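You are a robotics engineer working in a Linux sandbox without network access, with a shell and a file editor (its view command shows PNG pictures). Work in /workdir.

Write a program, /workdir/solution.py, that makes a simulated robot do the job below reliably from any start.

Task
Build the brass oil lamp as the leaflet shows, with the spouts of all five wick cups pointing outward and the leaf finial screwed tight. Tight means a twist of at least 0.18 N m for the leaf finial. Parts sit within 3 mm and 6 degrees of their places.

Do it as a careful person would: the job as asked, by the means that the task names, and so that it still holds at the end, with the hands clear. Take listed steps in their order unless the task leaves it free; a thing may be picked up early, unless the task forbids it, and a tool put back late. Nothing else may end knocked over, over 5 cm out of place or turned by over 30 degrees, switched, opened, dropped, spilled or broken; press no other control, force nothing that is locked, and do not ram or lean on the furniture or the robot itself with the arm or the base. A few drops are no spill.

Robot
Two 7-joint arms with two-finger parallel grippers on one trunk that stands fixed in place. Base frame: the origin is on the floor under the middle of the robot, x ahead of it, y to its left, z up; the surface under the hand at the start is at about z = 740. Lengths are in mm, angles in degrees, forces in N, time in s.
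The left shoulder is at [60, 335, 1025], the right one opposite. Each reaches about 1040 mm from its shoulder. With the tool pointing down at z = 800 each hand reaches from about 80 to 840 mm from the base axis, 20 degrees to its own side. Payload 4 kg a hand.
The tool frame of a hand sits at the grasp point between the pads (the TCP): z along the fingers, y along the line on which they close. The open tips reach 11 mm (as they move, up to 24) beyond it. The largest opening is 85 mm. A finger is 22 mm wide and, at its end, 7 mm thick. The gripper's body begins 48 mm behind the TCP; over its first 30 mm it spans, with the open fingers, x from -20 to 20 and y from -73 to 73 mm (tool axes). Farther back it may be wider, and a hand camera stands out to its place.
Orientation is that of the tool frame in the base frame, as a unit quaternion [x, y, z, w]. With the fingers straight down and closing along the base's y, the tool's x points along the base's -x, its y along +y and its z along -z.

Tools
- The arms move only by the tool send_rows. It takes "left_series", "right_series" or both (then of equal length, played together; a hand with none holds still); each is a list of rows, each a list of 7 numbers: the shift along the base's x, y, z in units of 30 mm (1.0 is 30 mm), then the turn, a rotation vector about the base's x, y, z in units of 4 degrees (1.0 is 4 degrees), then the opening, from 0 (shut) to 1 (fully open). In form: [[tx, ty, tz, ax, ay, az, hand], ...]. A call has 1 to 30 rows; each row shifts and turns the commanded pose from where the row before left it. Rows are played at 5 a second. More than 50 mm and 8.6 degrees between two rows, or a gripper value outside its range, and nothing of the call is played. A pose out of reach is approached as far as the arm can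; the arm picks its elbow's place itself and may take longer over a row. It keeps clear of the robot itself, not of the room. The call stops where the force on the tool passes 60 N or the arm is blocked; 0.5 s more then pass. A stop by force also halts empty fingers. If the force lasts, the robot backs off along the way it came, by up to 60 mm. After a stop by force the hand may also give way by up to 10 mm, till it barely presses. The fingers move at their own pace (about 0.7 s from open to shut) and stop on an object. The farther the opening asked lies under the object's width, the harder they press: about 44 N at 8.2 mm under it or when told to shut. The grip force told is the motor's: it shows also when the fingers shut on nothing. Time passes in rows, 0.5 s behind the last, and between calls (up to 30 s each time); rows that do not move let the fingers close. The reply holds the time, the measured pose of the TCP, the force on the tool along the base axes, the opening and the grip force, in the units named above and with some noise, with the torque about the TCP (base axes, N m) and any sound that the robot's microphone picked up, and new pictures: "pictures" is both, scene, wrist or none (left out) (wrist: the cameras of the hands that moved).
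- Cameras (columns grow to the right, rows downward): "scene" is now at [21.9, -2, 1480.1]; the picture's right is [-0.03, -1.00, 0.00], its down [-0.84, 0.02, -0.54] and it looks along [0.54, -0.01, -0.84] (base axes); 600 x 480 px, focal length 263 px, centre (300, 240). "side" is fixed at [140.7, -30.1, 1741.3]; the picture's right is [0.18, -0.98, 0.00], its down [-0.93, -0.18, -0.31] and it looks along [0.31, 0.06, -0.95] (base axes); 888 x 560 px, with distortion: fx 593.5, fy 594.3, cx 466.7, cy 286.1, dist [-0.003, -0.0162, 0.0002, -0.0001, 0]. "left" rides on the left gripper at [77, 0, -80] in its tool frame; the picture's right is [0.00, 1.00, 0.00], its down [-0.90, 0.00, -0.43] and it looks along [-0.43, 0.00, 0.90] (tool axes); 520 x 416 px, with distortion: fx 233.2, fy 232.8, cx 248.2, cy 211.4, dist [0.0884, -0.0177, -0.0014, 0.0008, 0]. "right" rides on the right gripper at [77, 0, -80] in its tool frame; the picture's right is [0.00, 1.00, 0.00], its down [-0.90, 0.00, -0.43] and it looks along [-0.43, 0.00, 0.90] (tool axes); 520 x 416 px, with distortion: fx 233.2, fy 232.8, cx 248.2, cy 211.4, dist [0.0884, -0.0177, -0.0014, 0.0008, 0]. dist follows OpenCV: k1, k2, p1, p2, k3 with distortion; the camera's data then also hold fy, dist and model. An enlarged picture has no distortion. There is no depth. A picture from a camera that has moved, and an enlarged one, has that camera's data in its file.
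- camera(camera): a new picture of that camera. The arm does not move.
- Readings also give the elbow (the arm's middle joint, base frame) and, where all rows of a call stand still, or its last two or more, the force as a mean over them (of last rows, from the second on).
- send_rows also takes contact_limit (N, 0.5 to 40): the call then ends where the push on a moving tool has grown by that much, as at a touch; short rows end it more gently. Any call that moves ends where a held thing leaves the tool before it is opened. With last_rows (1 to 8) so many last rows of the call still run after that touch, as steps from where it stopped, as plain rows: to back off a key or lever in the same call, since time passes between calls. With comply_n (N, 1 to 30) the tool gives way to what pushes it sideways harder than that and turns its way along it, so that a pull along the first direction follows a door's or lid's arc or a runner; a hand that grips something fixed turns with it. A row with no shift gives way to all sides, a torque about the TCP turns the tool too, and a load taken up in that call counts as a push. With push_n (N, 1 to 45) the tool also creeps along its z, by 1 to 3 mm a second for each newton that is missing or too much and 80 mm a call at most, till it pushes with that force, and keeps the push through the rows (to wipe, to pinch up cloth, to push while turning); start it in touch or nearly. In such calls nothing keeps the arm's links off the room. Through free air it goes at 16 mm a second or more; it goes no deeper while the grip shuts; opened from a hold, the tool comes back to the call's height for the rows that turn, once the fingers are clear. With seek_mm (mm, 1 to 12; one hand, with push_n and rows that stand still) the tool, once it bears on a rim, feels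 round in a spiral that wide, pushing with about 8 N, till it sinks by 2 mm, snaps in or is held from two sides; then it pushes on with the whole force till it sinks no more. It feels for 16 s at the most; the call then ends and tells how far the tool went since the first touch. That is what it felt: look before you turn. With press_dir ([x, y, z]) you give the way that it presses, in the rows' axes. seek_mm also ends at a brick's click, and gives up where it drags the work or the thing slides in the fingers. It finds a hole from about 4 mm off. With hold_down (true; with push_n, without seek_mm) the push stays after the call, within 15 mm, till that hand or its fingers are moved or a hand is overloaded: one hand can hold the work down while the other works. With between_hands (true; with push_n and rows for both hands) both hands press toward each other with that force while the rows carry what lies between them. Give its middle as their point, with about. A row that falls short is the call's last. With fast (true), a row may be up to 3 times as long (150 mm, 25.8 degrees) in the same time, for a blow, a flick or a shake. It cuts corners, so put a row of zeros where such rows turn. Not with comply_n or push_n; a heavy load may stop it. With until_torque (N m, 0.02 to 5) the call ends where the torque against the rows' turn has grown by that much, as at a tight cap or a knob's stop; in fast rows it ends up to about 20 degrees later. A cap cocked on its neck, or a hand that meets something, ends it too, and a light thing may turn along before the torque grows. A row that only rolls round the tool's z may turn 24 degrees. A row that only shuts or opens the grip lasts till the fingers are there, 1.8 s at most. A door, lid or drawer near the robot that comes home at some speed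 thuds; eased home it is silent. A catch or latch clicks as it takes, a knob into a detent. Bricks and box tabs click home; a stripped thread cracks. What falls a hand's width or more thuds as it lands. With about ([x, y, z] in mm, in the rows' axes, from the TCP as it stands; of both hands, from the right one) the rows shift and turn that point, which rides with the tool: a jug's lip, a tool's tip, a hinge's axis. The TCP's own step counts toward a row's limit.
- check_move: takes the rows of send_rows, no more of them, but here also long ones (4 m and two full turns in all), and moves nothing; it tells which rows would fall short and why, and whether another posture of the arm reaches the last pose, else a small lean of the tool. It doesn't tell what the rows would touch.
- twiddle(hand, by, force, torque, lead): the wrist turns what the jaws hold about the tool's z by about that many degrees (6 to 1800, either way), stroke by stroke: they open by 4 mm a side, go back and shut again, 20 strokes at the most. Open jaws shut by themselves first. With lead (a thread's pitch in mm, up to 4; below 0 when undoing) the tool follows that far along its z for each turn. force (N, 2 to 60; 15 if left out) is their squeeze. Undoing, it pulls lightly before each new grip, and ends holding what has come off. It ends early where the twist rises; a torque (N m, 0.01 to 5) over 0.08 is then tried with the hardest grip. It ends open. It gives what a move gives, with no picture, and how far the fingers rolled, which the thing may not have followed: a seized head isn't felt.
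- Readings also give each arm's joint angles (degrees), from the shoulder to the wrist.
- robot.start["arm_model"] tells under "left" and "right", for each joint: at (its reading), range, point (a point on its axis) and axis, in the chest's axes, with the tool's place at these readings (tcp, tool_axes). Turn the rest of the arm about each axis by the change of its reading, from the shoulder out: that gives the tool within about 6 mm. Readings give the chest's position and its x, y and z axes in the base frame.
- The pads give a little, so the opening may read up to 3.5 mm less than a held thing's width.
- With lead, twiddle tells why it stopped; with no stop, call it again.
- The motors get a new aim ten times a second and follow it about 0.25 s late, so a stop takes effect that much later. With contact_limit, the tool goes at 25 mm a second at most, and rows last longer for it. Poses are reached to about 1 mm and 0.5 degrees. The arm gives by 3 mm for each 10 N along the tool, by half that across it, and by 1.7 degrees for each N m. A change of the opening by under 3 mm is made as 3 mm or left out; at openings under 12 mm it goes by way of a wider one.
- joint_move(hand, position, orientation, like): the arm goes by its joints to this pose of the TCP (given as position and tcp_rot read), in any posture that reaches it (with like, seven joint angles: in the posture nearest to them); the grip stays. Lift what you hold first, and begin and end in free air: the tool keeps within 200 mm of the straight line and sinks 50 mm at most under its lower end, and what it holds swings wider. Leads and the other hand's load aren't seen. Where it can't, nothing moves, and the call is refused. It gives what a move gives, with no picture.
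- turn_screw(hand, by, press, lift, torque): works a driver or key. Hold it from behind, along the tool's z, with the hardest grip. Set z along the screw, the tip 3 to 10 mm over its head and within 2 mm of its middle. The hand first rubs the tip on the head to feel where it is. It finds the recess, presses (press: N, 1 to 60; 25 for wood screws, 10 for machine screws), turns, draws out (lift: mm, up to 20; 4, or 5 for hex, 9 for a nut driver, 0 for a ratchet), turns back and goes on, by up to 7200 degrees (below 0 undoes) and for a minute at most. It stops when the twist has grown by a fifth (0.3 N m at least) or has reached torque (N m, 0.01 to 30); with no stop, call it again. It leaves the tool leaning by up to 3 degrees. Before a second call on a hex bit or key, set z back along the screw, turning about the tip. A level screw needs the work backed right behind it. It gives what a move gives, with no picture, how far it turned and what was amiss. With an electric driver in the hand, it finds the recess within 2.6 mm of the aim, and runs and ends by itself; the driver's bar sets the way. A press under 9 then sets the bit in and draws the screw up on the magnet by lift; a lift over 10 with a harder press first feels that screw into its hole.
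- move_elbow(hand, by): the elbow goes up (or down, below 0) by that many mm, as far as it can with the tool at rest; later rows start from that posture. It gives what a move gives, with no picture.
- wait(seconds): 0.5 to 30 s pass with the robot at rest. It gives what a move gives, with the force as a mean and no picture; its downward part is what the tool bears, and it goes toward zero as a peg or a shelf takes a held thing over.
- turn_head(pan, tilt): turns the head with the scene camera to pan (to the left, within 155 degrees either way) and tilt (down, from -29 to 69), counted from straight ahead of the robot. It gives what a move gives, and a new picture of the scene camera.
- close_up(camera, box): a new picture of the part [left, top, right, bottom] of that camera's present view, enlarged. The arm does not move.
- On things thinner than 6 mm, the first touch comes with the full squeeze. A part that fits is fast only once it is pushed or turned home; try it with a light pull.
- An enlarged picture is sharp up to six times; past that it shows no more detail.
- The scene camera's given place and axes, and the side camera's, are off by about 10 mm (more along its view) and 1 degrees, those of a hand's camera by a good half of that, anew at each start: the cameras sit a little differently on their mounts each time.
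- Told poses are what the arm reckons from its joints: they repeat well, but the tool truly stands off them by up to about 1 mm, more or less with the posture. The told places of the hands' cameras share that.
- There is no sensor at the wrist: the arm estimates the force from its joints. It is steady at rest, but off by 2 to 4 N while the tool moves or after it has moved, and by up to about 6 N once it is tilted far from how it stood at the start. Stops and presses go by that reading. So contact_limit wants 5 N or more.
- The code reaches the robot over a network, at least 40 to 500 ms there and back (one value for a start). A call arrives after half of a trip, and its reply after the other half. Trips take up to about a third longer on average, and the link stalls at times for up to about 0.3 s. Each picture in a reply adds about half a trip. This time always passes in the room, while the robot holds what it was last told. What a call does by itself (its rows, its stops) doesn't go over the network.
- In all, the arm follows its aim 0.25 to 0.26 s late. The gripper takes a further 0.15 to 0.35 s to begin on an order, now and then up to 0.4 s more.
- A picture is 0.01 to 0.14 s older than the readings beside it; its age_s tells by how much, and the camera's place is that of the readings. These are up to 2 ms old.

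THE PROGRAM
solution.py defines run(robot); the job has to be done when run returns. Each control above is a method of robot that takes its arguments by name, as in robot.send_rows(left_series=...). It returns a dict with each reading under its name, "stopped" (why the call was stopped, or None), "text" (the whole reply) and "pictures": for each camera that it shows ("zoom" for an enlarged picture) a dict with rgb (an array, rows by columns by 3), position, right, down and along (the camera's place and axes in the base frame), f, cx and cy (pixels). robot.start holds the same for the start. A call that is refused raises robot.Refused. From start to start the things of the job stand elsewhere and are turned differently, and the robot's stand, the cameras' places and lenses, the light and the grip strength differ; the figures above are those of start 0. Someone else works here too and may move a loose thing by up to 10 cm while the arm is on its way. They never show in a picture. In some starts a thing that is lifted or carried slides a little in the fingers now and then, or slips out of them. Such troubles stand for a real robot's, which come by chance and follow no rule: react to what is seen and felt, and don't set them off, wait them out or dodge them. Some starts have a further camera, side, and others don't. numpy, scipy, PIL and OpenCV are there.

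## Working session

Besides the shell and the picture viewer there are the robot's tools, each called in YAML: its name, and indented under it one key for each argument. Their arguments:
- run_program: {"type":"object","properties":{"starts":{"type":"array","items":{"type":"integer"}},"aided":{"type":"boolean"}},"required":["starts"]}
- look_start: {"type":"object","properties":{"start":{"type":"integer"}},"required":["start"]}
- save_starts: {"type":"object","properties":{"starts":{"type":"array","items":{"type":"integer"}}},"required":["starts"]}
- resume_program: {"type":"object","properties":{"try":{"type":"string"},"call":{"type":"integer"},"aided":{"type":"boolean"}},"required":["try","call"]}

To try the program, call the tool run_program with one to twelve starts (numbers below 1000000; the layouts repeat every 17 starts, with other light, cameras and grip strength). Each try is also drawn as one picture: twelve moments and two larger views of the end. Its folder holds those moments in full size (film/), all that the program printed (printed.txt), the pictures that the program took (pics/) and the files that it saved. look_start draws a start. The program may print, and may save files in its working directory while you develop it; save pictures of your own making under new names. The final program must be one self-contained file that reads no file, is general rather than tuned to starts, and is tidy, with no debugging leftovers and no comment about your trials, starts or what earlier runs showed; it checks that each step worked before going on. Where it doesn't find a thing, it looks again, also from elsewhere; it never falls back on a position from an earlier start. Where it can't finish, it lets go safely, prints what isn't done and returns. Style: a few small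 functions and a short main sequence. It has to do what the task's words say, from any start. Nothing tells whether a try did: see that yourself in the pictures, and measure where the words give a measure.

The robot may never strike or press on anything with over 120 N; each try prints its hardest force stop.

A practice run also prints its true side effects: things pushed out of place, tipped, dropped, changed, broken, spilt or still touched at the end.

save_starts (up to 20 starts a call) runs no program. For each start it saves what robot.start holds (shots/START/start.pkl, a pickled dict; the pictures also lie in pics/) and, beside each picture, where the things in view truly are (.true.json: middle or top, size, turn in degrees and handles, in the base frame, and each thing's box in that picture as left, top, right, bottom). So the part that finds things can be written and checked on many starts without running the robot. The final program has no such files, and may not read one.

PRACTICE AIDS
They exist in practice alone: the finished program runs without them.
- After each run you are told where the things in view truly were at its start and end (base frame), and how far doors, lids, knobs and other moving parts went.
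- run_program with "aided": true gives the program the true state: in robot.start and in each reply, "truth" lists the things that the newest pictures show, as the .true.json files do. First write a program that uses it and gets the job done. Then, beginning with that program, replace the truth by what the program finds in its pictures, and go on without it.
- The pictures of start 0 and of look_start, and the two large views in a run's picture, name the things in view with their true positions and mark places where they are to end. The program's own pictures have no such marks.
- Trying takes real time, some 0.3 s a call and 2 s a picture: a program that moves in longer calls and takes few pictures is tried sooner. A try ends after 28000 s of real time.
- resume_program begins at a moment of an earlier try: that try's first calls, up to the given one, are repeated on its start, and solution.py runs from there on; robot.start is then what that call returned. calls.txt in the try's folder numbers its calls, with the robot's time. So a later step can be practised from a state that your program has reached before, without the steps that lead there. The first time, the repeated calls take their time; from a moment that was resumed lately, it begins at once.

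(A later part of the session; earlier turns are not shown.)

```bash
cd /workdir; ls; cat solution.py; cat dbg.py; wc -l src/*.py lamp.py; cat mk.py
```

```text
__pycache__
ba.py
cal0.pkl
cs.py
data0.pkl
dbg.py
dev.py
draw.py
ed.py
fit0.py
harness.py
lamp.py
load.py
mk.py
mkset.py
mont.py
off.py
off2.py
ov.py
pics
prof
rectv.py
ref.pkl
ref.py
ref2.py
ref3.py
ref4.py
res.pkl
runs
set.pkl
shots
solution.py
src
start0
t.py
t1.py
t2.out
t2.py
t3.py
t4.py
t5.py
t6.py
tab.py
vis.py
import sys; sys.path.insert(0,"/workdir")
from dbg import *
def run(robot): main(robot,tail=300)
"""dev only: wraps lamp.py with prints and picture logs"""
import sys,time,pickle,traceback,os
import numpy as np, lamp, harness
from lamp import *
np.set_printoptions(precision=1,suppress=True,linewidth=160)
def tl(T): return np.degrees(np.arctan2(-T[2,0],-T[2,2]))
class Spy:
    def __init__(s,robot):
        s.robot=harness.Proxy(robot); s.log=[]; s.t0=time.time(); s.undo=[]
        s.robot.t=robot.start.get('t',0)
        if 'left' not in robot.start.get('pictures',{}):
            s.robot.start=dict(robot.start,pictures={c:s.robot.camera(camera=c)['pictures'][c] for c in('left','right')})
    def wrap(s,owner,name,after):
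        f=getattr(owner,name)
        def g(*a,**k):
            r=f(*a,**k)
            try: after(r,*a,**k)
            except Exception: print('spy',name,traceback.format_exc()[-200:])
            return r
        setattr(owner,name,g); s.undo.append((owner,name,f))
    def true(s,kind,p):
        c=[(np.linalg.norm(c-p),c,t) for k,c,t in harness.things(s.robot.last.get('truth') or []) if k==kind]
        if not c: return ''
        _,c,t=min(c,key=lambda x:x[0]); return f"err{p-c} t{t['tilt']} y{t['yaw']}"
    def install(s):
        R=s.robot
        F=lambda arm:np.array(R.last.get(arm.side+'_ft_force',0))
        def look(v,arm,point,radius): s.log.append(dict(side=arm.side,point=np.array(point),radius=radius,pic=R.last['pictures']['zoom'],mount=arm.mount.copy(),T=arm.T.copy(),width=arm.width,n=len(R.calls),truth=R.last.get('truth'),fits=[]))
        s.wrap(Arm,'look',look)
        s.wrap(lamp,'refine',lambda p,*a:s.log[-1]['fits'].append((p.kind,p.T,p.score)))
        best=lambda:max(f[2] for f in s.log[-1]['fits'])
        s.wrap(Builder,'calibrate',lambda r,b,a:print('cal',a.side,R.t,a.mount[:3,3],b.foot.T[:2,3]))
        s.wrap(Builder,'survey',lambda r,b,*a:print('survey',R.t,' '.join(f'{p.kind[:3]}/{lean(p.T):.0f}:{p.score:.2f}' for p in b.loose()),b.missing()))
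        def nm(m,b,*a):
            if m: print(f"#{len(R.calls)} t{R.t:.0f} {m.part.kind}/{lean(m.part.T):.0f} {m.arm.side[0]}{'SUL'[m.goal]}({tl(m.part.T@m.grasp.G):.0f},{tl(m.target@m.grasp.G):.0f}) c{m.cost:.0f} w{m.grasp.width}g{m.grasp.cost:.0f}")
            s.save(b)
        s.wrap(Builder,'next_move',nm); s.wrap(Builder,'tidying_move',nm)
        s.wrap(Builder,'find_lamp',lambda r,b:print(f" lamp[{len(s.log)-1}] {best():.2f}",b.foot.T[:2,3],s.true('foot',b.foot.middle)))
        s.wrap(Builder,'locate',lambda r,b,arm,p:print(f" loc[{len(s.log)-1}]",r,p.kind,f"{p.score:.2f} l{lean(p.T):.1f}",s.true(p.kind,p.middle)))
        def ins(r,b,arm,p):
            f=max(s.log[-1]['fits'],key=lambda f:f[2]); print(f" insp[{len(s.log)-1}]",p.fitted,f"{f[2]:.2f} d{offset(p.T,f[1])[:3]} l{lean(f[1]):.1f}",f"yaw{wrap(bearing(p.T[:3,0])-bearing(p.T[:3,3]-b.foot.middle)):.1f}"*(p.kind=='cup'))
        s.wrap(Builder,'inspect',ins)
        def ih(G,arm,kind,G0):
            T=arm.T@inv(G); d=offset(inv(G0),inv(G)); print(f" hand[{len(s.log)-1}] w{arm.width} {best():.2f} d{d} l{lean(T):.1f}",s.true(kind,carry(T,SHAPE[kind].middle)))
        s.wrap(lamp,'in_hand',ih)
        s.wrap(lamp,'sight',lambda p,arm,name,T0:print(f" {name}[{len(s.log)-1}] {best():.2f} d{p-carry(T0,SHAPE[name].middle)}"))
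        def sink(r,arm,h,step,*a):
            if r and (step>1 or arm.T[2,3]-h>4): print(f"  stop z-aim {arm.T[2,3]-h:.1f} step{step} F{F(arm)} {r[:40]}")
        s.wrap(Arm,'sink',sink)
        s.wrap(lamp,'thread_on',lambda r,arm,e,seat:print(f" seated {r} {arm.T[2,3]-seat[2,3]:.1f} F{F(arm)}"))
        s.wrap(Arm,'roll',lambda r,arm,deg,*a,**k:(r or abs(deg)<10) and print(f"  roll {deg:.0f} z{arm.T[2,3]:.1f} tw{arm.twist} j7 {arm.joints[6]:.0f} {(r or '')[:45]}"))
        s.wrap(lamp,'screw_on',lambda r,arm,e,seat:print(f" screwed {r} {arm.T[2,3]-seat[2,3]:.1f} j{arm.joints}"))
        s.wrap(lamp,'tighten',lambda r,arm:print(f"  tighten {r:.2f}"))
        s.wrap(Builder,'take_stock',lambda r,b:print(' stock',b.lacking()[:1],len(b.fitted('cup')),'cups'))
        s.wrap(Builder,'make_room',lambda r,b,*a:print(' room',b.foot.T[:2,3]))
        s.wrap(Builder,'askew',lambda r,b,c:print(f"  askew {r:.1f} {c.score:.2f}"))
        s.wrap(lamp,'set_down',lambda r,arm,T:print(f" down {r} {arm.T[2,3]-T[2,3]:.1f} F{F(arm)}"))
    def save(s,b):
        st=dict(board=b.board,leaflet=b.leaflet,foot=b.foot.T,failed=b.failed,parts=[(p.kind,p.T,p.score,p.fitted) for p in b.parts],arms=[(a.mount,a.wall,a.aim) for a in b.arms])
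        pickle.dump(st,open(f'state{len(s.robot.calls)}.pkl','wb'))
    def restore(s,b,path):
        st=pickle.load(open(path,'rb')); b.board,b.leaflet,b.foot=st['board'],st['leaflet'],Part('foot',st['foot'],1,True); b.parts=[Part(*p) for p in st['parts']]
        for a,v in zip(b.arms,st['arms']): a.mount,a.wall,a.aim=v
    def done(s):
        for o,n,f in s.undo: setattr(o,n,f)
        pickle.dump(dict(log=s.log,truth=s.robot.truth),open('log.pkl','wb'))
        with open('calls_full.txt','w') as f:
            for i,(n,k,r) in enumerate(s.robot.calls):
                if n!='close_up': f.write(f"--- {i+1} {n} { {a:(len(v),np.sum(v,0).round(2).tolist()) if 'series' in a else v for a,v in k.items()} }\n{r and r['text']}\n")
        print('end t',s.robot.t,'real',round(time.time()-s.t0))

def main(robot,state=None,tidy=True,body=None,tail=2500):
    import io,contextlib
    spy=Spy(robot); spy.install(); out=open('full.txt','w',buffering=1)
    with contextlib.redirect_stdout(out):
        try:
            if state is None: lamp.run(spy.robot)
            else:
                b=Builder(spy.robot); spy.restore(b,'/workdir/runs/'+state)
                if body: body(b,spy)
                else:
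                    if tidy: b.lay_out()
                    b.assemble()
        except BaseException: print(traceback.format_exc()[-500:])
        finally: spy.done()
    out.close(); print(open('full.txt').read()[-tail:])
   102 src/a_geometry.py
   189 src/b_shapes.py
   180 src/c_vision.py
   235 src/d_arm.py
   191 src/e_bench.py
   186 src/f_plan.py
   319 src/g_build.py
  1414 lamp.py
  2816 total
import glob
open('/workdir/lamp.py','w').write('\n\n\n'.join(open(f).read().strip('\n') for f in sorted(glob.glob('/workdir/src/*.py')))+'\n')
```

```bash
cd /workdir; python3 mk.py; cat src/a_geometry.py src/b_shapes.py src/c_vision.py
```

```text
"""Builds the brass oil lamp.

Every part is found by laying its model on the edges in the hand cameras' pictures. A part that lies or leans is
first stood up on the felt. Each is measured again in the hand, guided down to its seat, and checked there.
Poses are 4 x 4 matrices; lengths are in mm, angles in degrees.
"""
from contextlib import suppress
from dataclasses import dataclass, replace
from functools import lru_cache
from itertools import product

import cv2
import numpy as np
from numpy.linalg import inv, norm
from scipy.optimize import least_squares
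from scipy.spatial.transform import Rotation

ORIGIN, UP = np.zeros(3), np.array([0.0, 0.0, 1.0])
TABLE, FELT = 740.0, 750.0          # heights of the table top and of the board on it
BOARD = np.array([150.0, 380.0])    # half the board's depth and width
ROD_TOP = 194.0                     # height of the lamp's foot with its rod
TRAVEL = 1035.0                     # height of the TCP at which hand and load clear the lamp
HOVER = 65.0                        # height over a grasp from which the hand has its last look
PITCH = 1.25                        # of the rod's thread
TIGHT = 0.25                        # N m: the twist that the finial needs, and a margin for the reading's error


class Trouble(Exception):
    """A step did not work."""


class Stuck(Exception):
    """A step did not work and cannot be tried again."""


# ---------------------------------------------------------------- geometry

def unit(v):
    return v / np.maximum(norm(v, axis=-1, keepdims=True), 1e-9)


def heading(degrees):
    return np.array([np.cos(np.radians(degrees)), np.sin(np.radians(degrees)), 0.0])


def bearing(v):
    return np.degrees(np.arctan2(v[1], v[0]))


def wrap(degrees):
    return (degrees + 180) % 360 - 180


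def nudge(x):
    """The pose made of the shift x[:3] and the rotation vector x[3:6]."""
    T = np.eye(4)
    T[:3, :3], T[:3, 3] = cv2.Rodrigues(np.radians(np.array(x[3:6], float)))[0], x[:3]
    return T


def pose(position=ORIGIN, yaw=0.0, tilt=0.0, spin=0.0):
    """A pose whose z leans by tilt toward yaw, spun about that z."""
    return nudge([*position, 0, 0, yaw]) @ nudge([0, 0, 0, 0, tilt, 0]) @ nudge([0, 0, 0, 0, 0, spin])


def tool_pose(position, yaw, tilt=0.0):
    """The tool pointing down with its camera toward yaw, and its wrist leaning that way by tilt."""
    return pose(position, yaw, 180 + tilt, 180)


def carry(T, points):
    return np.asarray(points) @ T[:3, :3].T + T[:3, 3]


def offset(T, other):
    """The shift and the rotation vector that lead from one pose to another."""
    return np.r_[other[:3, 3] - T[:3, 3], Rotation.from_matrix(other[:3, :3] @ T[:3, :3].T).as_rotvec(degrees=True)]


def close_to(T, other, distance, angle):
    move = offset(T, other)
    return norm(move[:3]) < distance and norm(move[3:]) < angle


def shifted(T, by):
    return pose(by) @ T


def lean(T):
    return np.degrees(np.arccos(np.clip(T[2, 2], -1, 1)))


def apart(a, b):
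    """The level distance between two points."""
    return norm((np.asarray(a) - b)[..., :2], axis=-1)


def pierces(points, ways, boxes):
    """Whether the ray from each point along its way meets one of the boxes, given as (lowest, highest corner)."""
    ways = np.where(abs(ways) < 1e-9, 1e-9, ways).reshape(-1, 3).T[:, None]
    low, high = (boxes.transpose(1, 2, 0).copy()[..., None] - points.T.copy()[:, None]) / ways
    return (np.maximum(np.minimum(low, high).max(0), 0) <= np.maximum(low, high).min(0)).any(0)
# ---------------------------------------------------------------- the parts

class Shape:
    """A solid of turned bodies and flat plates; z runs up its axis from the middle of its base."""

    def __init__(self, bodies, plates=(), spout=False, step=1.2):
        self.step, self.spout = step, spout
        self.wick = np.vstack([self._spaced(a, b) for a, b in zip(WICK, WICK[1:])]) if spout else None
        bodies = [(np.array(profile, float), centre) for profile, centre in bodies]
        self.rims = np.vstack([r for body in bodies for r in self._circles(*body)]
                              + [r for plate in plates for r in self._plate(*plate)])
        self.flanks = np.vstack([f for body in bodies for f in self._flanks(*body)])
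        if spout:
            self.rims = np.vstack([self.rims] + [[r, 0, z, dr, 0, dz, 0.5 * dz, 0.8, -0.4, 0.5 * dz, -0.8, -0.4, 0]
                                                 for r, z, dr, dz in self.flanks[self.flanks[:, 1] > 16, :4]])
        points, ahead = self._flare(self.rims[:, :3]), self._flare(self.rims[:, :3] + 0.1 * self.rims[:, 3:6])
        self.rims[:, :3], self.rims[:, 3:6] = points, unit(ahead - points)
        self.radius, self.height = apart(points, ORIGIN).max(), points[:, 2].max()
        self.middle = UP * (self.height + points[:, 2].min()) / 2
        self.cloud = np.vstack([points[::3]] + [f[4:] + f[1] * UP + f[0] * heading(a)
                                                for f in self.flanks[::4] for a in range(0, 360, 30)])
        across = np.arange(-self.radius - 2, self.radius + 2, 0.5) + 0.25
        self.solid = np.zeros((len(across), len(across), int(2 * self.height) + 8), bool)
        for profile, centre in bodies:
            section = np.zeros((2 * len(across), self.solid.shape[2]), np.uint8)
            cv2.fillPoly(section, [np.int32(profile[:, ::-1] * 16 + [28, -4])], 1, shift=3)
            self.solid |= (section > 0)[np.int32(2 * np.hypot(across[:, None] - centre[0], across - centre[1]))]

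    def _spaced(self, a, b):
        n = max(1, round(norm(b - a) / self.step))
        return a + (b - a) * (np.arange(n)[:, None] + 0.5) / n

    def _circles(self, profile, centre):
        """Rows of point, direction, the normals of the two faces that meet there, and whether they make a crease."""
        normals = unit(np.roll(profile, -1, 0) - profile)[:, ::-1] * [1, -1]
        for (r, z), before, after in zip(profile, np.roll(normals, 1, 0), normals):
            out = heading_rows(np.linspace(0, 2 * np.pi, int(2 * np.pi * r / self.step), endpoint=False))
            yield np.c_[centre + r * out + z * UP, np.cross(UP, out), before[0] * out + before[1] * UP,
                        after[0] * out + after[1] * UP, np.full(len(out), before @ after < 0.76)]

    def _plate(self, corners, half, place):
        corners, R = np.c_[corners, np.zeros(len(corners))], place[:3, :3]
        for (a, b), face in product(zip(corners, np.roll(corners, -1, 0)), (UP, -UP)):
            points, along = carry(place, self._spaced(a, b) + half * face), unit(b - a)
            yield np.c_[points, np.tile([*R @ along, *R @ face, *R @ np.cross(along, UP), 1], (len(points), 1))]
        for a, b, c in zip(np.roll(corners, 1, 0), corners, np.roll(corners, -1, 0)):
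            points, sides = carry(place, self._spaced(b - half * UP, b + half * UP)), np.cross(unit(np.diff([a, b, c], axis=0)), UP)
            yield np.c_[points, np.tile([*R @ UP, *R @ sides[0], *R @ sides[1], 0], (len(points), 1))]

    def _flanks(self, profile, centre):
        """Rows of radius, height, slope and centre along a body's outer faces."""
        for a, b in zip(profile, np.roll(profile, -1, 0)):
            if b[1] > a[1]:
                places = self._spaced(a, b)
                yield np.c_[places, np.tile([*unit(b - a), *centre], (len(places), 1))]

    def _flare(self, points):
        """Draws a cup's wall out into its spout, along x."""
        grow = 9 * np.exp(-(bearing(points.T) / 17) ** 2) * np.interp(points[:, 2], [15, 28], [0, 1]) ** 1.7
        return points + self.spout * grow[:, None] * unit(points * [1, 1, 0])

    def outline(self, eye):
        """The edge points that show from eye, and the edges' directions there."""
        point, along, before, after = np.split(self.rims[:, :12], 4, axis=1)
        facing = [((eye - point) * n).sum(1) > 0 for n in (before, after)]
        keep = (facing[0] != facing[1]) | (facing[0] & (self.rims[:, 12] > 0))
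        found = [(point[keep], along[keep], unit(before + after)[keep])]
        r, z, dr, dz, centre = np.split(self.flanks, [1, 2, 3, 4], axis=1)
        cosine = (r - dr / dz * (z - eye[2]))[:, 0] / (apart(eye, centre) + 1e-9)
        for side in (1, -1):
            out = heading_rows(np.radians(bearing((eye - centre).T)) + side * np.arccos(np.clip(cosine, -1, 1)))
            rows = self._flare(r * out + z * UP) + centre, dr * out + dz * UP, dz * out - dr * UP
            found.append([row[np.abs(cosine) < 1] for row in rows])
            if self.spout:
                run = unit(np.gradient(self.wick, axis=0))
                found.append((self.wick + side * 1.4 * unit(np.cross(run, eye - self.wick)), run, unit(eye - self.wick)))
        point, along, outward = map(np.vstack, zip(*found))
        steps = np.geomspace(0.6, 2 * self.radius + self.height, 36)[:, None, None]
        cells = np.int32(2 * (point + 0.9 * outward + steps * unit(eye - point) + [self.radius + 2, self.radius + 2, 2]))
        cells = np.clip(cells, 0, np.array(self.solid.shape) - 1)
        free = ~self.solid[cells[..., 0], cells[..., 1], cells[..., 2]].any(0)
        return point[free], along[free]


def heading_rows(radians):
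    return np.c_[np.cos(radians), np.sin(radians), np.zeros(len(radians))]


# Profiles as (radius, height), anticlockwise.
BORE = [(4.5, 1.2), (5.7, 0)]
ROD_END = [(4, 192.5), (2.8, 194), (0, 194)]
PROFILE = dict(
    foot=[(0, 0), (60, 0), (60, 5), (41, 15.3), (17, 26), (17, 30), (4, 30)] + ROD_END,
    tall=BORE + [(17, 0), (17, 4), (9.5, 8), (17.5, 19), (17.5, 29), (9.5, 43), (15, 47), (15, 50), (4.5, 50)],
    short=BORE + [(14.5, 0), (14.5, 3), (8.5, 7), (8.5, 12), (13.5, 20), (13.5, 29), (8.8, 35), (12, 40), (4.5, 40)],
    bead=BORE + [(10.5, 0), (13.4, 4), (13.4, 12), (10.5, 16), (4.5, 16)],
    saucer=BORE + [(28, 0), (35.6, 3.8), (42, 12.9), (40.7, 13.6), (34.6, 5), (27.5, 1.4), (12, 1.4), (12, 26), (4.5, 26)],
    cup=[(0, 10), (3.4, 10), (3.4, 1), (4.5, 0), (11, 0), (11, 3), (8, 6), (8, 11), (18, 16), (20.5, 20), (21, 28),
         (19.7, 28), (19.2, 20), (17, 17), (8, 13), (0, 13)],
    finial=[(0, 12), (4, 12), (4, 1.2), (5.3, 0), (13, 0), (13, 9), (9, 15), (4.8, 19.3), (0, 21.5)],
    hub=BORE + [(16, 0), (16, 6), (13.5, 8.2), (13.5, 20), (4.5, 20)],
    seat=[(0, 0), (10.8, 0), (10.8, 4.7), (2.9, 4.7), (2.9, 13.7), (1.6, 15), (0, 15)])
WICK = np.array([(-4, 0, 16), (10, 0, 16.3), (20, 0, 21.2), (27.5, 0, 29)])
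LEAF = [(4.6, 19), (13.4, 25.6), (15, 34), (9, 45.5), (0, 56), (-9, 45.5), (-15, 34), (-13.4, 25.6), (-4.6, 19)]
ARM = [(16, -3.7), (52, -3.7), (52, 3.7), (16, 3.7)]
PEGS = [pose(62 * heading(a), a) for a in range(0, 360, 72)]


def model(name):
    if name == "bracket":
        return Shape([(PROFILE["hub"], ORIGIN)] + [(PROFILE["seat"], peg[:3, 3]) for peg in PEGS],
                     [(ARM, 1.9, pose(2.5 * UP, a)) for a in range(0, 360, 72)], step=1.8)
    if name == "finial":
        return Shape([(PROFILE[name], ORIGIN)], [(LEAF, 2.1, nudge([0, 0, 0, 90, 0, 0]))])
    if name == "tip":
        return Shape([([(0, 170), (3.9, 170), (3.9, 183.5), (4, 183.5)] + ROD_END, ORIGIN)], step=0.6)
    return Shape([(PROFILE[name], ORIGIN)], spout=name == "cup", step={"foot": 2.5, "saucer": 1.8}.get(name, 1.2))


SHAPE = {name: model(name) for name in ("foot", "tip", "seat", "tall", "bracket", "cup", "short", "saucer", "bead", "finial")}


@dataclass
class Hold:
    frames: list        # in the part's frame; the fingers close along y, on a band that runs along z
    width: float
    band: float
    cost: float


@dataclass
class Kind:
    title: str
    count: int
    seat: float         # height of its base on the lamp, over the foot's base
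    holds: list
    rests: dict         # the leans in which it comes to rest: the spins that look different in each


def across(sides, width, low, high, cost=0, x=0):
    return Hold([pose([x, 0, (low + high) / 2], side) for side in sides], width, high - low, cost)


def lengthwise(height, band):
    return Hold([pose(height / 2 * UP, side) @ nudge([0, 0, 0, 90, 0, 0]) for side in (0, 180)], height, band, 5)


ROUND = range(0, 360, 15)
ORDER = "tall", "bracket", "cup", "short", "saucer", "bead", "finial"
UNROUND = "bracket", "cup", "finial"
CUP_HOLDS = [across([a, -a, 180 + a, 180 - a], 42, 25, 28, a / 20) for a in (1, 10, 20, 30, 40)] + [
    across(ROUND, 22, 0, 3, 4), across([90, 270], 51, 25, 28, 12, x=4.5)]
KINDS = dict(
    foot=Kind("lamp foot", 0, 0, [across(ROUND, 8, 176, 192)], {0: [0]}),
    tall=Kind("tall baluster", 1, 30, [across(ROUND, 35, 19, 29), lengthwise(50, 16)], {0: [0], 90: [0], 180: [0]}),
    bracket=Kind("five-armed bracket", 1, 80, [across(ROUND, 27, 10, 20)], {0: range(0, 72, 4)}),
    cup=Kind("wick cup", 5, 85, CUP_HOLDS,
             {0: range(0, 360, 20), 65: range(15, 360, 30), 180: range(0, 360, 30)}),
    short=Kind("short baluster", 1, 100, [across(ROUND, 27, 20, 29), lengthwise(40, 14)], {0: [0], 92: [0], 180: [0]}),
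    saucer=Kind("drip saucer", 1, 140, [across(ROUND, 24, 12, 26)], {0: [0], 18: [0]}),
    bead=Kind("fluted bead", 1, 166, [across(ROUND, 27, 4, 12)], {0: [0], 35: [0], 90: [0], 145: [0], 180: [0]}),
    finial=Kind("leaf finial", 1, 182, [across([0, 180], 5, 30, 44), across(ROUND, 26, 1, 9), lengthwise(56, 2)],
                {0: range(0, 180, 15), 92: [90], 102: [76, 104]}))


@dataclass(eq=False)
class Part:
    kind: str
    T: np.ndarray
    score: float = 0.0
    fitted: bool = False
    laid: bool = False      # it has been laid on its side in order to be stood up

    @property
    def middle(self):
        return carry(self.T, SHAPE[self.kind].middle)

    @property
    def cloud(self):
        return carry(self.T, SHAPE[self.kind].cloud)

    @property
    def spin_matters(self):
        return self.kind in UNROUND and (self.kind != "finial" or lean(self.T) < 45)

    def deviation(self, T):
        """How another pose differs from this one: by the shift of its middle, the lean of its axis, and its spin."""
        relative = inv(self.T) @ T
        return norm(carry(T, SHAPE[self.kind].middle) - self.middle), lean(relative), bearing(relative[:3, 0])
# ---------------------------------------------------------------- seeing

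def crossing(tensor, normal):
    """How much more the colour changes along normal than at right angles to it."""
    (xx, xy, yy), (nx, ny) = np.moveaxis(tensor, -1, 0), np.moveaxis(normal, -1, 0)
    along = np.maximum(xx * nx * nx + 2 * xy * nx * ny + yy * ny * ny, 0)
    return np.maximum(np.sqrt(along) - np.sqrt(np.maximum(xx + yy - along, 0)), 0)


class View:
    """An enlarged picture, its camera's pose and the colour edges in it."""

    def __init__(self, picture, mount=np.eye(4)):
        self.told = np.eye(4)
        self.told[:3] = np.array([picture[key] for key in ("right", "down", "along", "position")]).T
        self.camera = self.told @ mount
        self.f, self.centre = picture["f"], np.array([picture["cx"], picture["cy"]]) - 0.5
        self.rgb = cv2.GaussianBlur(np.float32(picture["rgb"]), (0, 0), 1.0)
        self.size = np.array(self.rgb.shape[1::-1])
        gx, gy = (cv2.Sobel(self.rgb, -1, *order, scale=1 / 8) for order in ((1, 0), (0, 1)))
        self.tensor = np.dstack([(gx * gx).sum(2), (gx * gy).sum(2), (gy * gy).sum(2)])
        self.maps = None
        self.fingers = None             # the tool's pose and its fingers' boxes, which hide what lies behind them

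    def pixels(self, points, T=np.eye(4)):
        q = carry(inv(self.camera) @ T, points)
        return self.f * q[..., :2] / q[..., 2:] + self.centre

    def on_plane(self, pixel, point, normal=UP):
        """Where a pixel's ray meets a plane."""
        ray, eye = self.camera[:3, :3] @ [*(pixel - self.centre), self.f], self.camera[:3, 3]
        return eye + ray * ((point - eye) @ normal) / (ray @ normal)

    def scale(self, point):
        """Pixels per millimetre at a point."""
        return self.f / carry(inv(self.camera), point)[2]

    def colours(self, points):
        at = np.float32(self.pixels(points))
        at[carry(inv(self.camera), points)[..., 2] < 1] = -9
        return cv2.remap(self.rgb, at, None, cv2.INTER_LINEAR)

    def edges(self, shape, T):
        """A model's edge points in this picture: in the part's frame, as pixels, and their normals."""
        points, along = shape.outline(carry(inv(T), self.camera[:3, 3]))
        at = self.pixels(points, T)
        normals = unit(self.pixels(points + 0.2 * along, T) - at)[:, ::-1] * [1, -1]
        cells = np.floor(at / (0.6 * shape.step * self.scale(carry(T, shape.middle))))
        keep = np.unique(cells @ [1, 1e4], return_index=True)[1]
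        keep = keep[((at[keep] > 3) & (at[keep] < self.size - 4)).all(1)]
        if self.fingers is not None:
            tool, eye = inv(self.fingers[0]), self.camera[:3, 3]
            seen = carry(tool @ T, points[keep])
            keep = keep[~pierces(seen, carry(tool, eye) - seen, self.fingers[1])]
        return points[keep], at[keep], normals[keep]

    def match(self, at, normals, spread):
        """For each edge point of a model, the shift along its normal to the likeliest edge, and how well that fits."""
        if not len(at):
            return np.zeros(0), np.zeros(0)
        offsets = np.arange(-int(2.5 * spread) - 3, int(2.5 * spread) + 4)
        grid = np.float32(at[:, None] + offsets[:, None] * normals[:, None])
        strength = crossing(cv2.remap(self.tensor, grid, None, cv2.INTER_LINEAR), normals[:, None])
        before, here, after = strength[:, :-2], strength[:, 1:-1], strength[:, 2:]
        peak = (here > before) & (here >= after)
        shift = offsets[1:-1] + peak * 0.5 * (before - after) / np.minimum(before - 2 * here + after, -1e-6)
        fit = peak * here ** 2 / (here ** 2 + 4.0 ** 2) * np.exp(-0.5 * (shift / spread) ** 2)
        return (fit ** 3 * shift).sum(1) / ((fit ** 3).sum(1) + 1e-12), fit.max(1)

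    def edge_maps(self, scale):
        """At half size, for twelve directions, how surely a sharp edge of that direction is near."""
        if self.maps is None:
            maps = []
            for angle in range(0, 180, 15):
                strength = crossing(self.tensor, np.float32(heading(angle)[:2]))
                sharp = np.maximum(strength - cv2.GaussianBlur(strength, (0, 0), 3.0), 0)
                near = cv2.dilate(sharp ** 2 / (sharp ** 2 + 2.0 ** 2), np.ones((3, 3)))
                maps.append(cv2.GaussianBlur(near, (0, 0), max(0.5 * scale, 1.0))[::2, ::2])
            self.maps = np.array(maps)
        return self.maps

    def slide(self, shape, T, reach, normal=UP):
        """Shifts a model in a plane, by up to reach, to where it meets the most edges; gives a score and the pose."""
        middle = carry(T, shape.middle)
        _, at, normals = self.edges(shape, T)
        if len(at) < 15:
            return 0.0, T
        maps, thin = self.edge_maps(self.scale(middle)), 1 + len(at) // 130
        steps = np.arange(-int(reach * self.scale(middle) / 2), int(reach * self.scale(middle) / 2) + 1)
        column, row = (np.clip(np.int32(at[::thin, i, None] / 2 + 0.5) + steps, 0, maps.shape[2 - i] - 1) for i in (0, 1))
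        layer = np.int32(np.round(bearing(normals[::thin].T) / 15)) % 12
        support = maps.ravel()[((layer[:, None] * maps.shape[1] + row) * maps.shape[2])[:, :, None] + column[:, None]].mean(0)
        down, right = np.unravel_index(support.argmax(), support.shape)
        place = self.on_plane(self.pixels(middle) + 2 * steps[[right, down]], middle, normal)
        return support.max() * (len(at) * shape.step / 300) ** 0.25, shifted(T, place - middle)


def align(scene, slack, spreads=(1.3, 0.9, 0.6, 0.4, 0.3)):
    """Finds the x, each within about its slack, that lays scene(x), a list of (view, shape, pose), on the edges.

    Gives x, and for each entry of the scene a score from 0 to 1 in which edges of all directions count alike.
    """
    slack, x = np.array(slack, float), np.zeros(len(slack))
    for spread in np.repeat(spreads, 2):
        found, fits = [], []
        for view, shape, T in scene(x):
            points, at, normals = view.edges(shape, T)
            scale = view.scale(carry(T, shape.middle))
            shift, fit = view.match(at, normals, max(spread * scale, 1.2))
            found.append((points, at + shift[:, None] * normals, normals / scale))
            fits.append(fit)

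        def misfit(x):
            return np.concatenate([((view.pixels(points, T) - target) * normals).sum(1)
                                   for (view, _, T), (points, target, normals) in zip(scene(x), found)])

        error = misfit(x)
        slopes = np.array([misfit(x + 0.01 * d) - error for d in np.eye(len(x))]) / 0.01
        weighted = slopes * np.concatenate(fits) / spread ** 2
        x -= 1.3 * np.linalg.solve(weighted @ slopes.T + np.diag(slack ** -2), weighted @ error + x / slack ** 2)
    sectors = [np.int32(bearing(normals.T) // 45) % 4 for _, _, normals in found]
    return x, [np.mean(np.bincount(s, fit, 4) / np.maximum(np.bincount(s, minlength=4), 4)) for s, fit in zip(sectors, fits)]


def refine(view, kind, T, slack):
    """Fits a part's pose to a picture; slack counts along and about the base's axes."""
    shape, pivot = SHAPE[kind], pose(carry(T, SHAPE[kind].middle))
    seen = inv(pivot) @ T
    x, (score,) = align(lambda x: [(view, shape, pivot @ nudge(x) @ seen)], slack)
    return Part(kind, pivot @ nudge(x) @ seen, score)


def search(view, kind, poses, reach, slack, normal=UP):
    """The best fit that starts from one of some poses, each shifted in a plane by up to reach."""
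    slid = sorted((view.slide(SHAPE[kind], T, reach, normal) for T in poses), key=lambda trial: -trial[0])
    return max((refine(view, kind, T, slack) for _, T in slid[:4]), key=lambda part: part.score)


def resting_poses(kind, place, floor, propped=False):
    """The ways in which a part may lie with its middle over a place: on a flat floor, or also propped on something."""
    shape = SHAPE[kind]
    leans = dict.fromkeys(range(18, 163, 18), range(0, 360, 50) if kind in UNROUND else [0]) if propped else {}
    for tilt, spins in {**leans, **KINDS[kind].rests}.items():
        for yaw, spin in product(range(0, 360, 15 if 60 < tilt < 120 else 30) if tilt % 180 else [0], spins):
            T = pose([*place[:2], 0], yaw, tilt, spin) @ pose(-shape.middle)
            yield shifted(T, UP * (floor - carry(T, shape.cloud)[:, 2].min()))


def recognise(view, place, floor, kinds=ORDER, propped=False):
    """The part near a place that explains the picture best."""
    trials = []
    for kind in kinds:
        poses = resting_poses(kind, place, floor, propped)
        tried = [view.slide(SHAPE[kind], T, max(20, SHAPE[kind].radius / 2)) for T in poses]
        trials += [(score, kind, T) for score, T in sorted(tried, key=lambda t: -t[0])[:4]]
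    trials.sort(key=lambda t: -t[0])
    parts = [refine(view, kind, T, (3, 3, 3, 6, 6, 10)) for _, kind, T in trials[:8]]
    return max(parts, key=lambda p: evidence(view, p))


def levelled(part):
    """A leaning part whose spin is of no account, spun so that it can be grasped with the fingers level."""
    if part.spin_matters or lean(part.T) < 5:
        return part
    return replace(part, T=pose(part.T[:3, 3], bearing(part.T[:3, 2]), lean(part.T), 90))


def evidence(view, part):
    """A part's score, weighted a little by how much of the picture it explains."""
    return part.score * (len(view.edges(SHAPE[part.kind], part.T)[0]) * SHAPE[part.kind].step / 300) ** 0.25


def busy_spots(view):
    """Places on the table where edges of all directions meet, the strongest first."""
    scale = view.scale(view.on_plane(view.size / 2, FELT * UP))
    power = view.tensor[..., :1] + view.tensor[..., 2:]
    xx, xy, yy = cv2.split(cv2.GaussianBlur(view.tensor / (power + 10.0 ** 2), (0, 0), 9 * scale))
    busy = (xx + yy) / 2 - np.hypot((xx - yy) / 2, xy)
    peaks = np.argwhere((busy == cv2.dilate(busy, np.ones((int(18 * scale),) * 2))) & (busy > 0.1))
    return [view.on_plane(p[::-1], (FELT + 12) * UP) for p in sorted(peaks, key=lambda p: -busy[tuple(p)])]
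```

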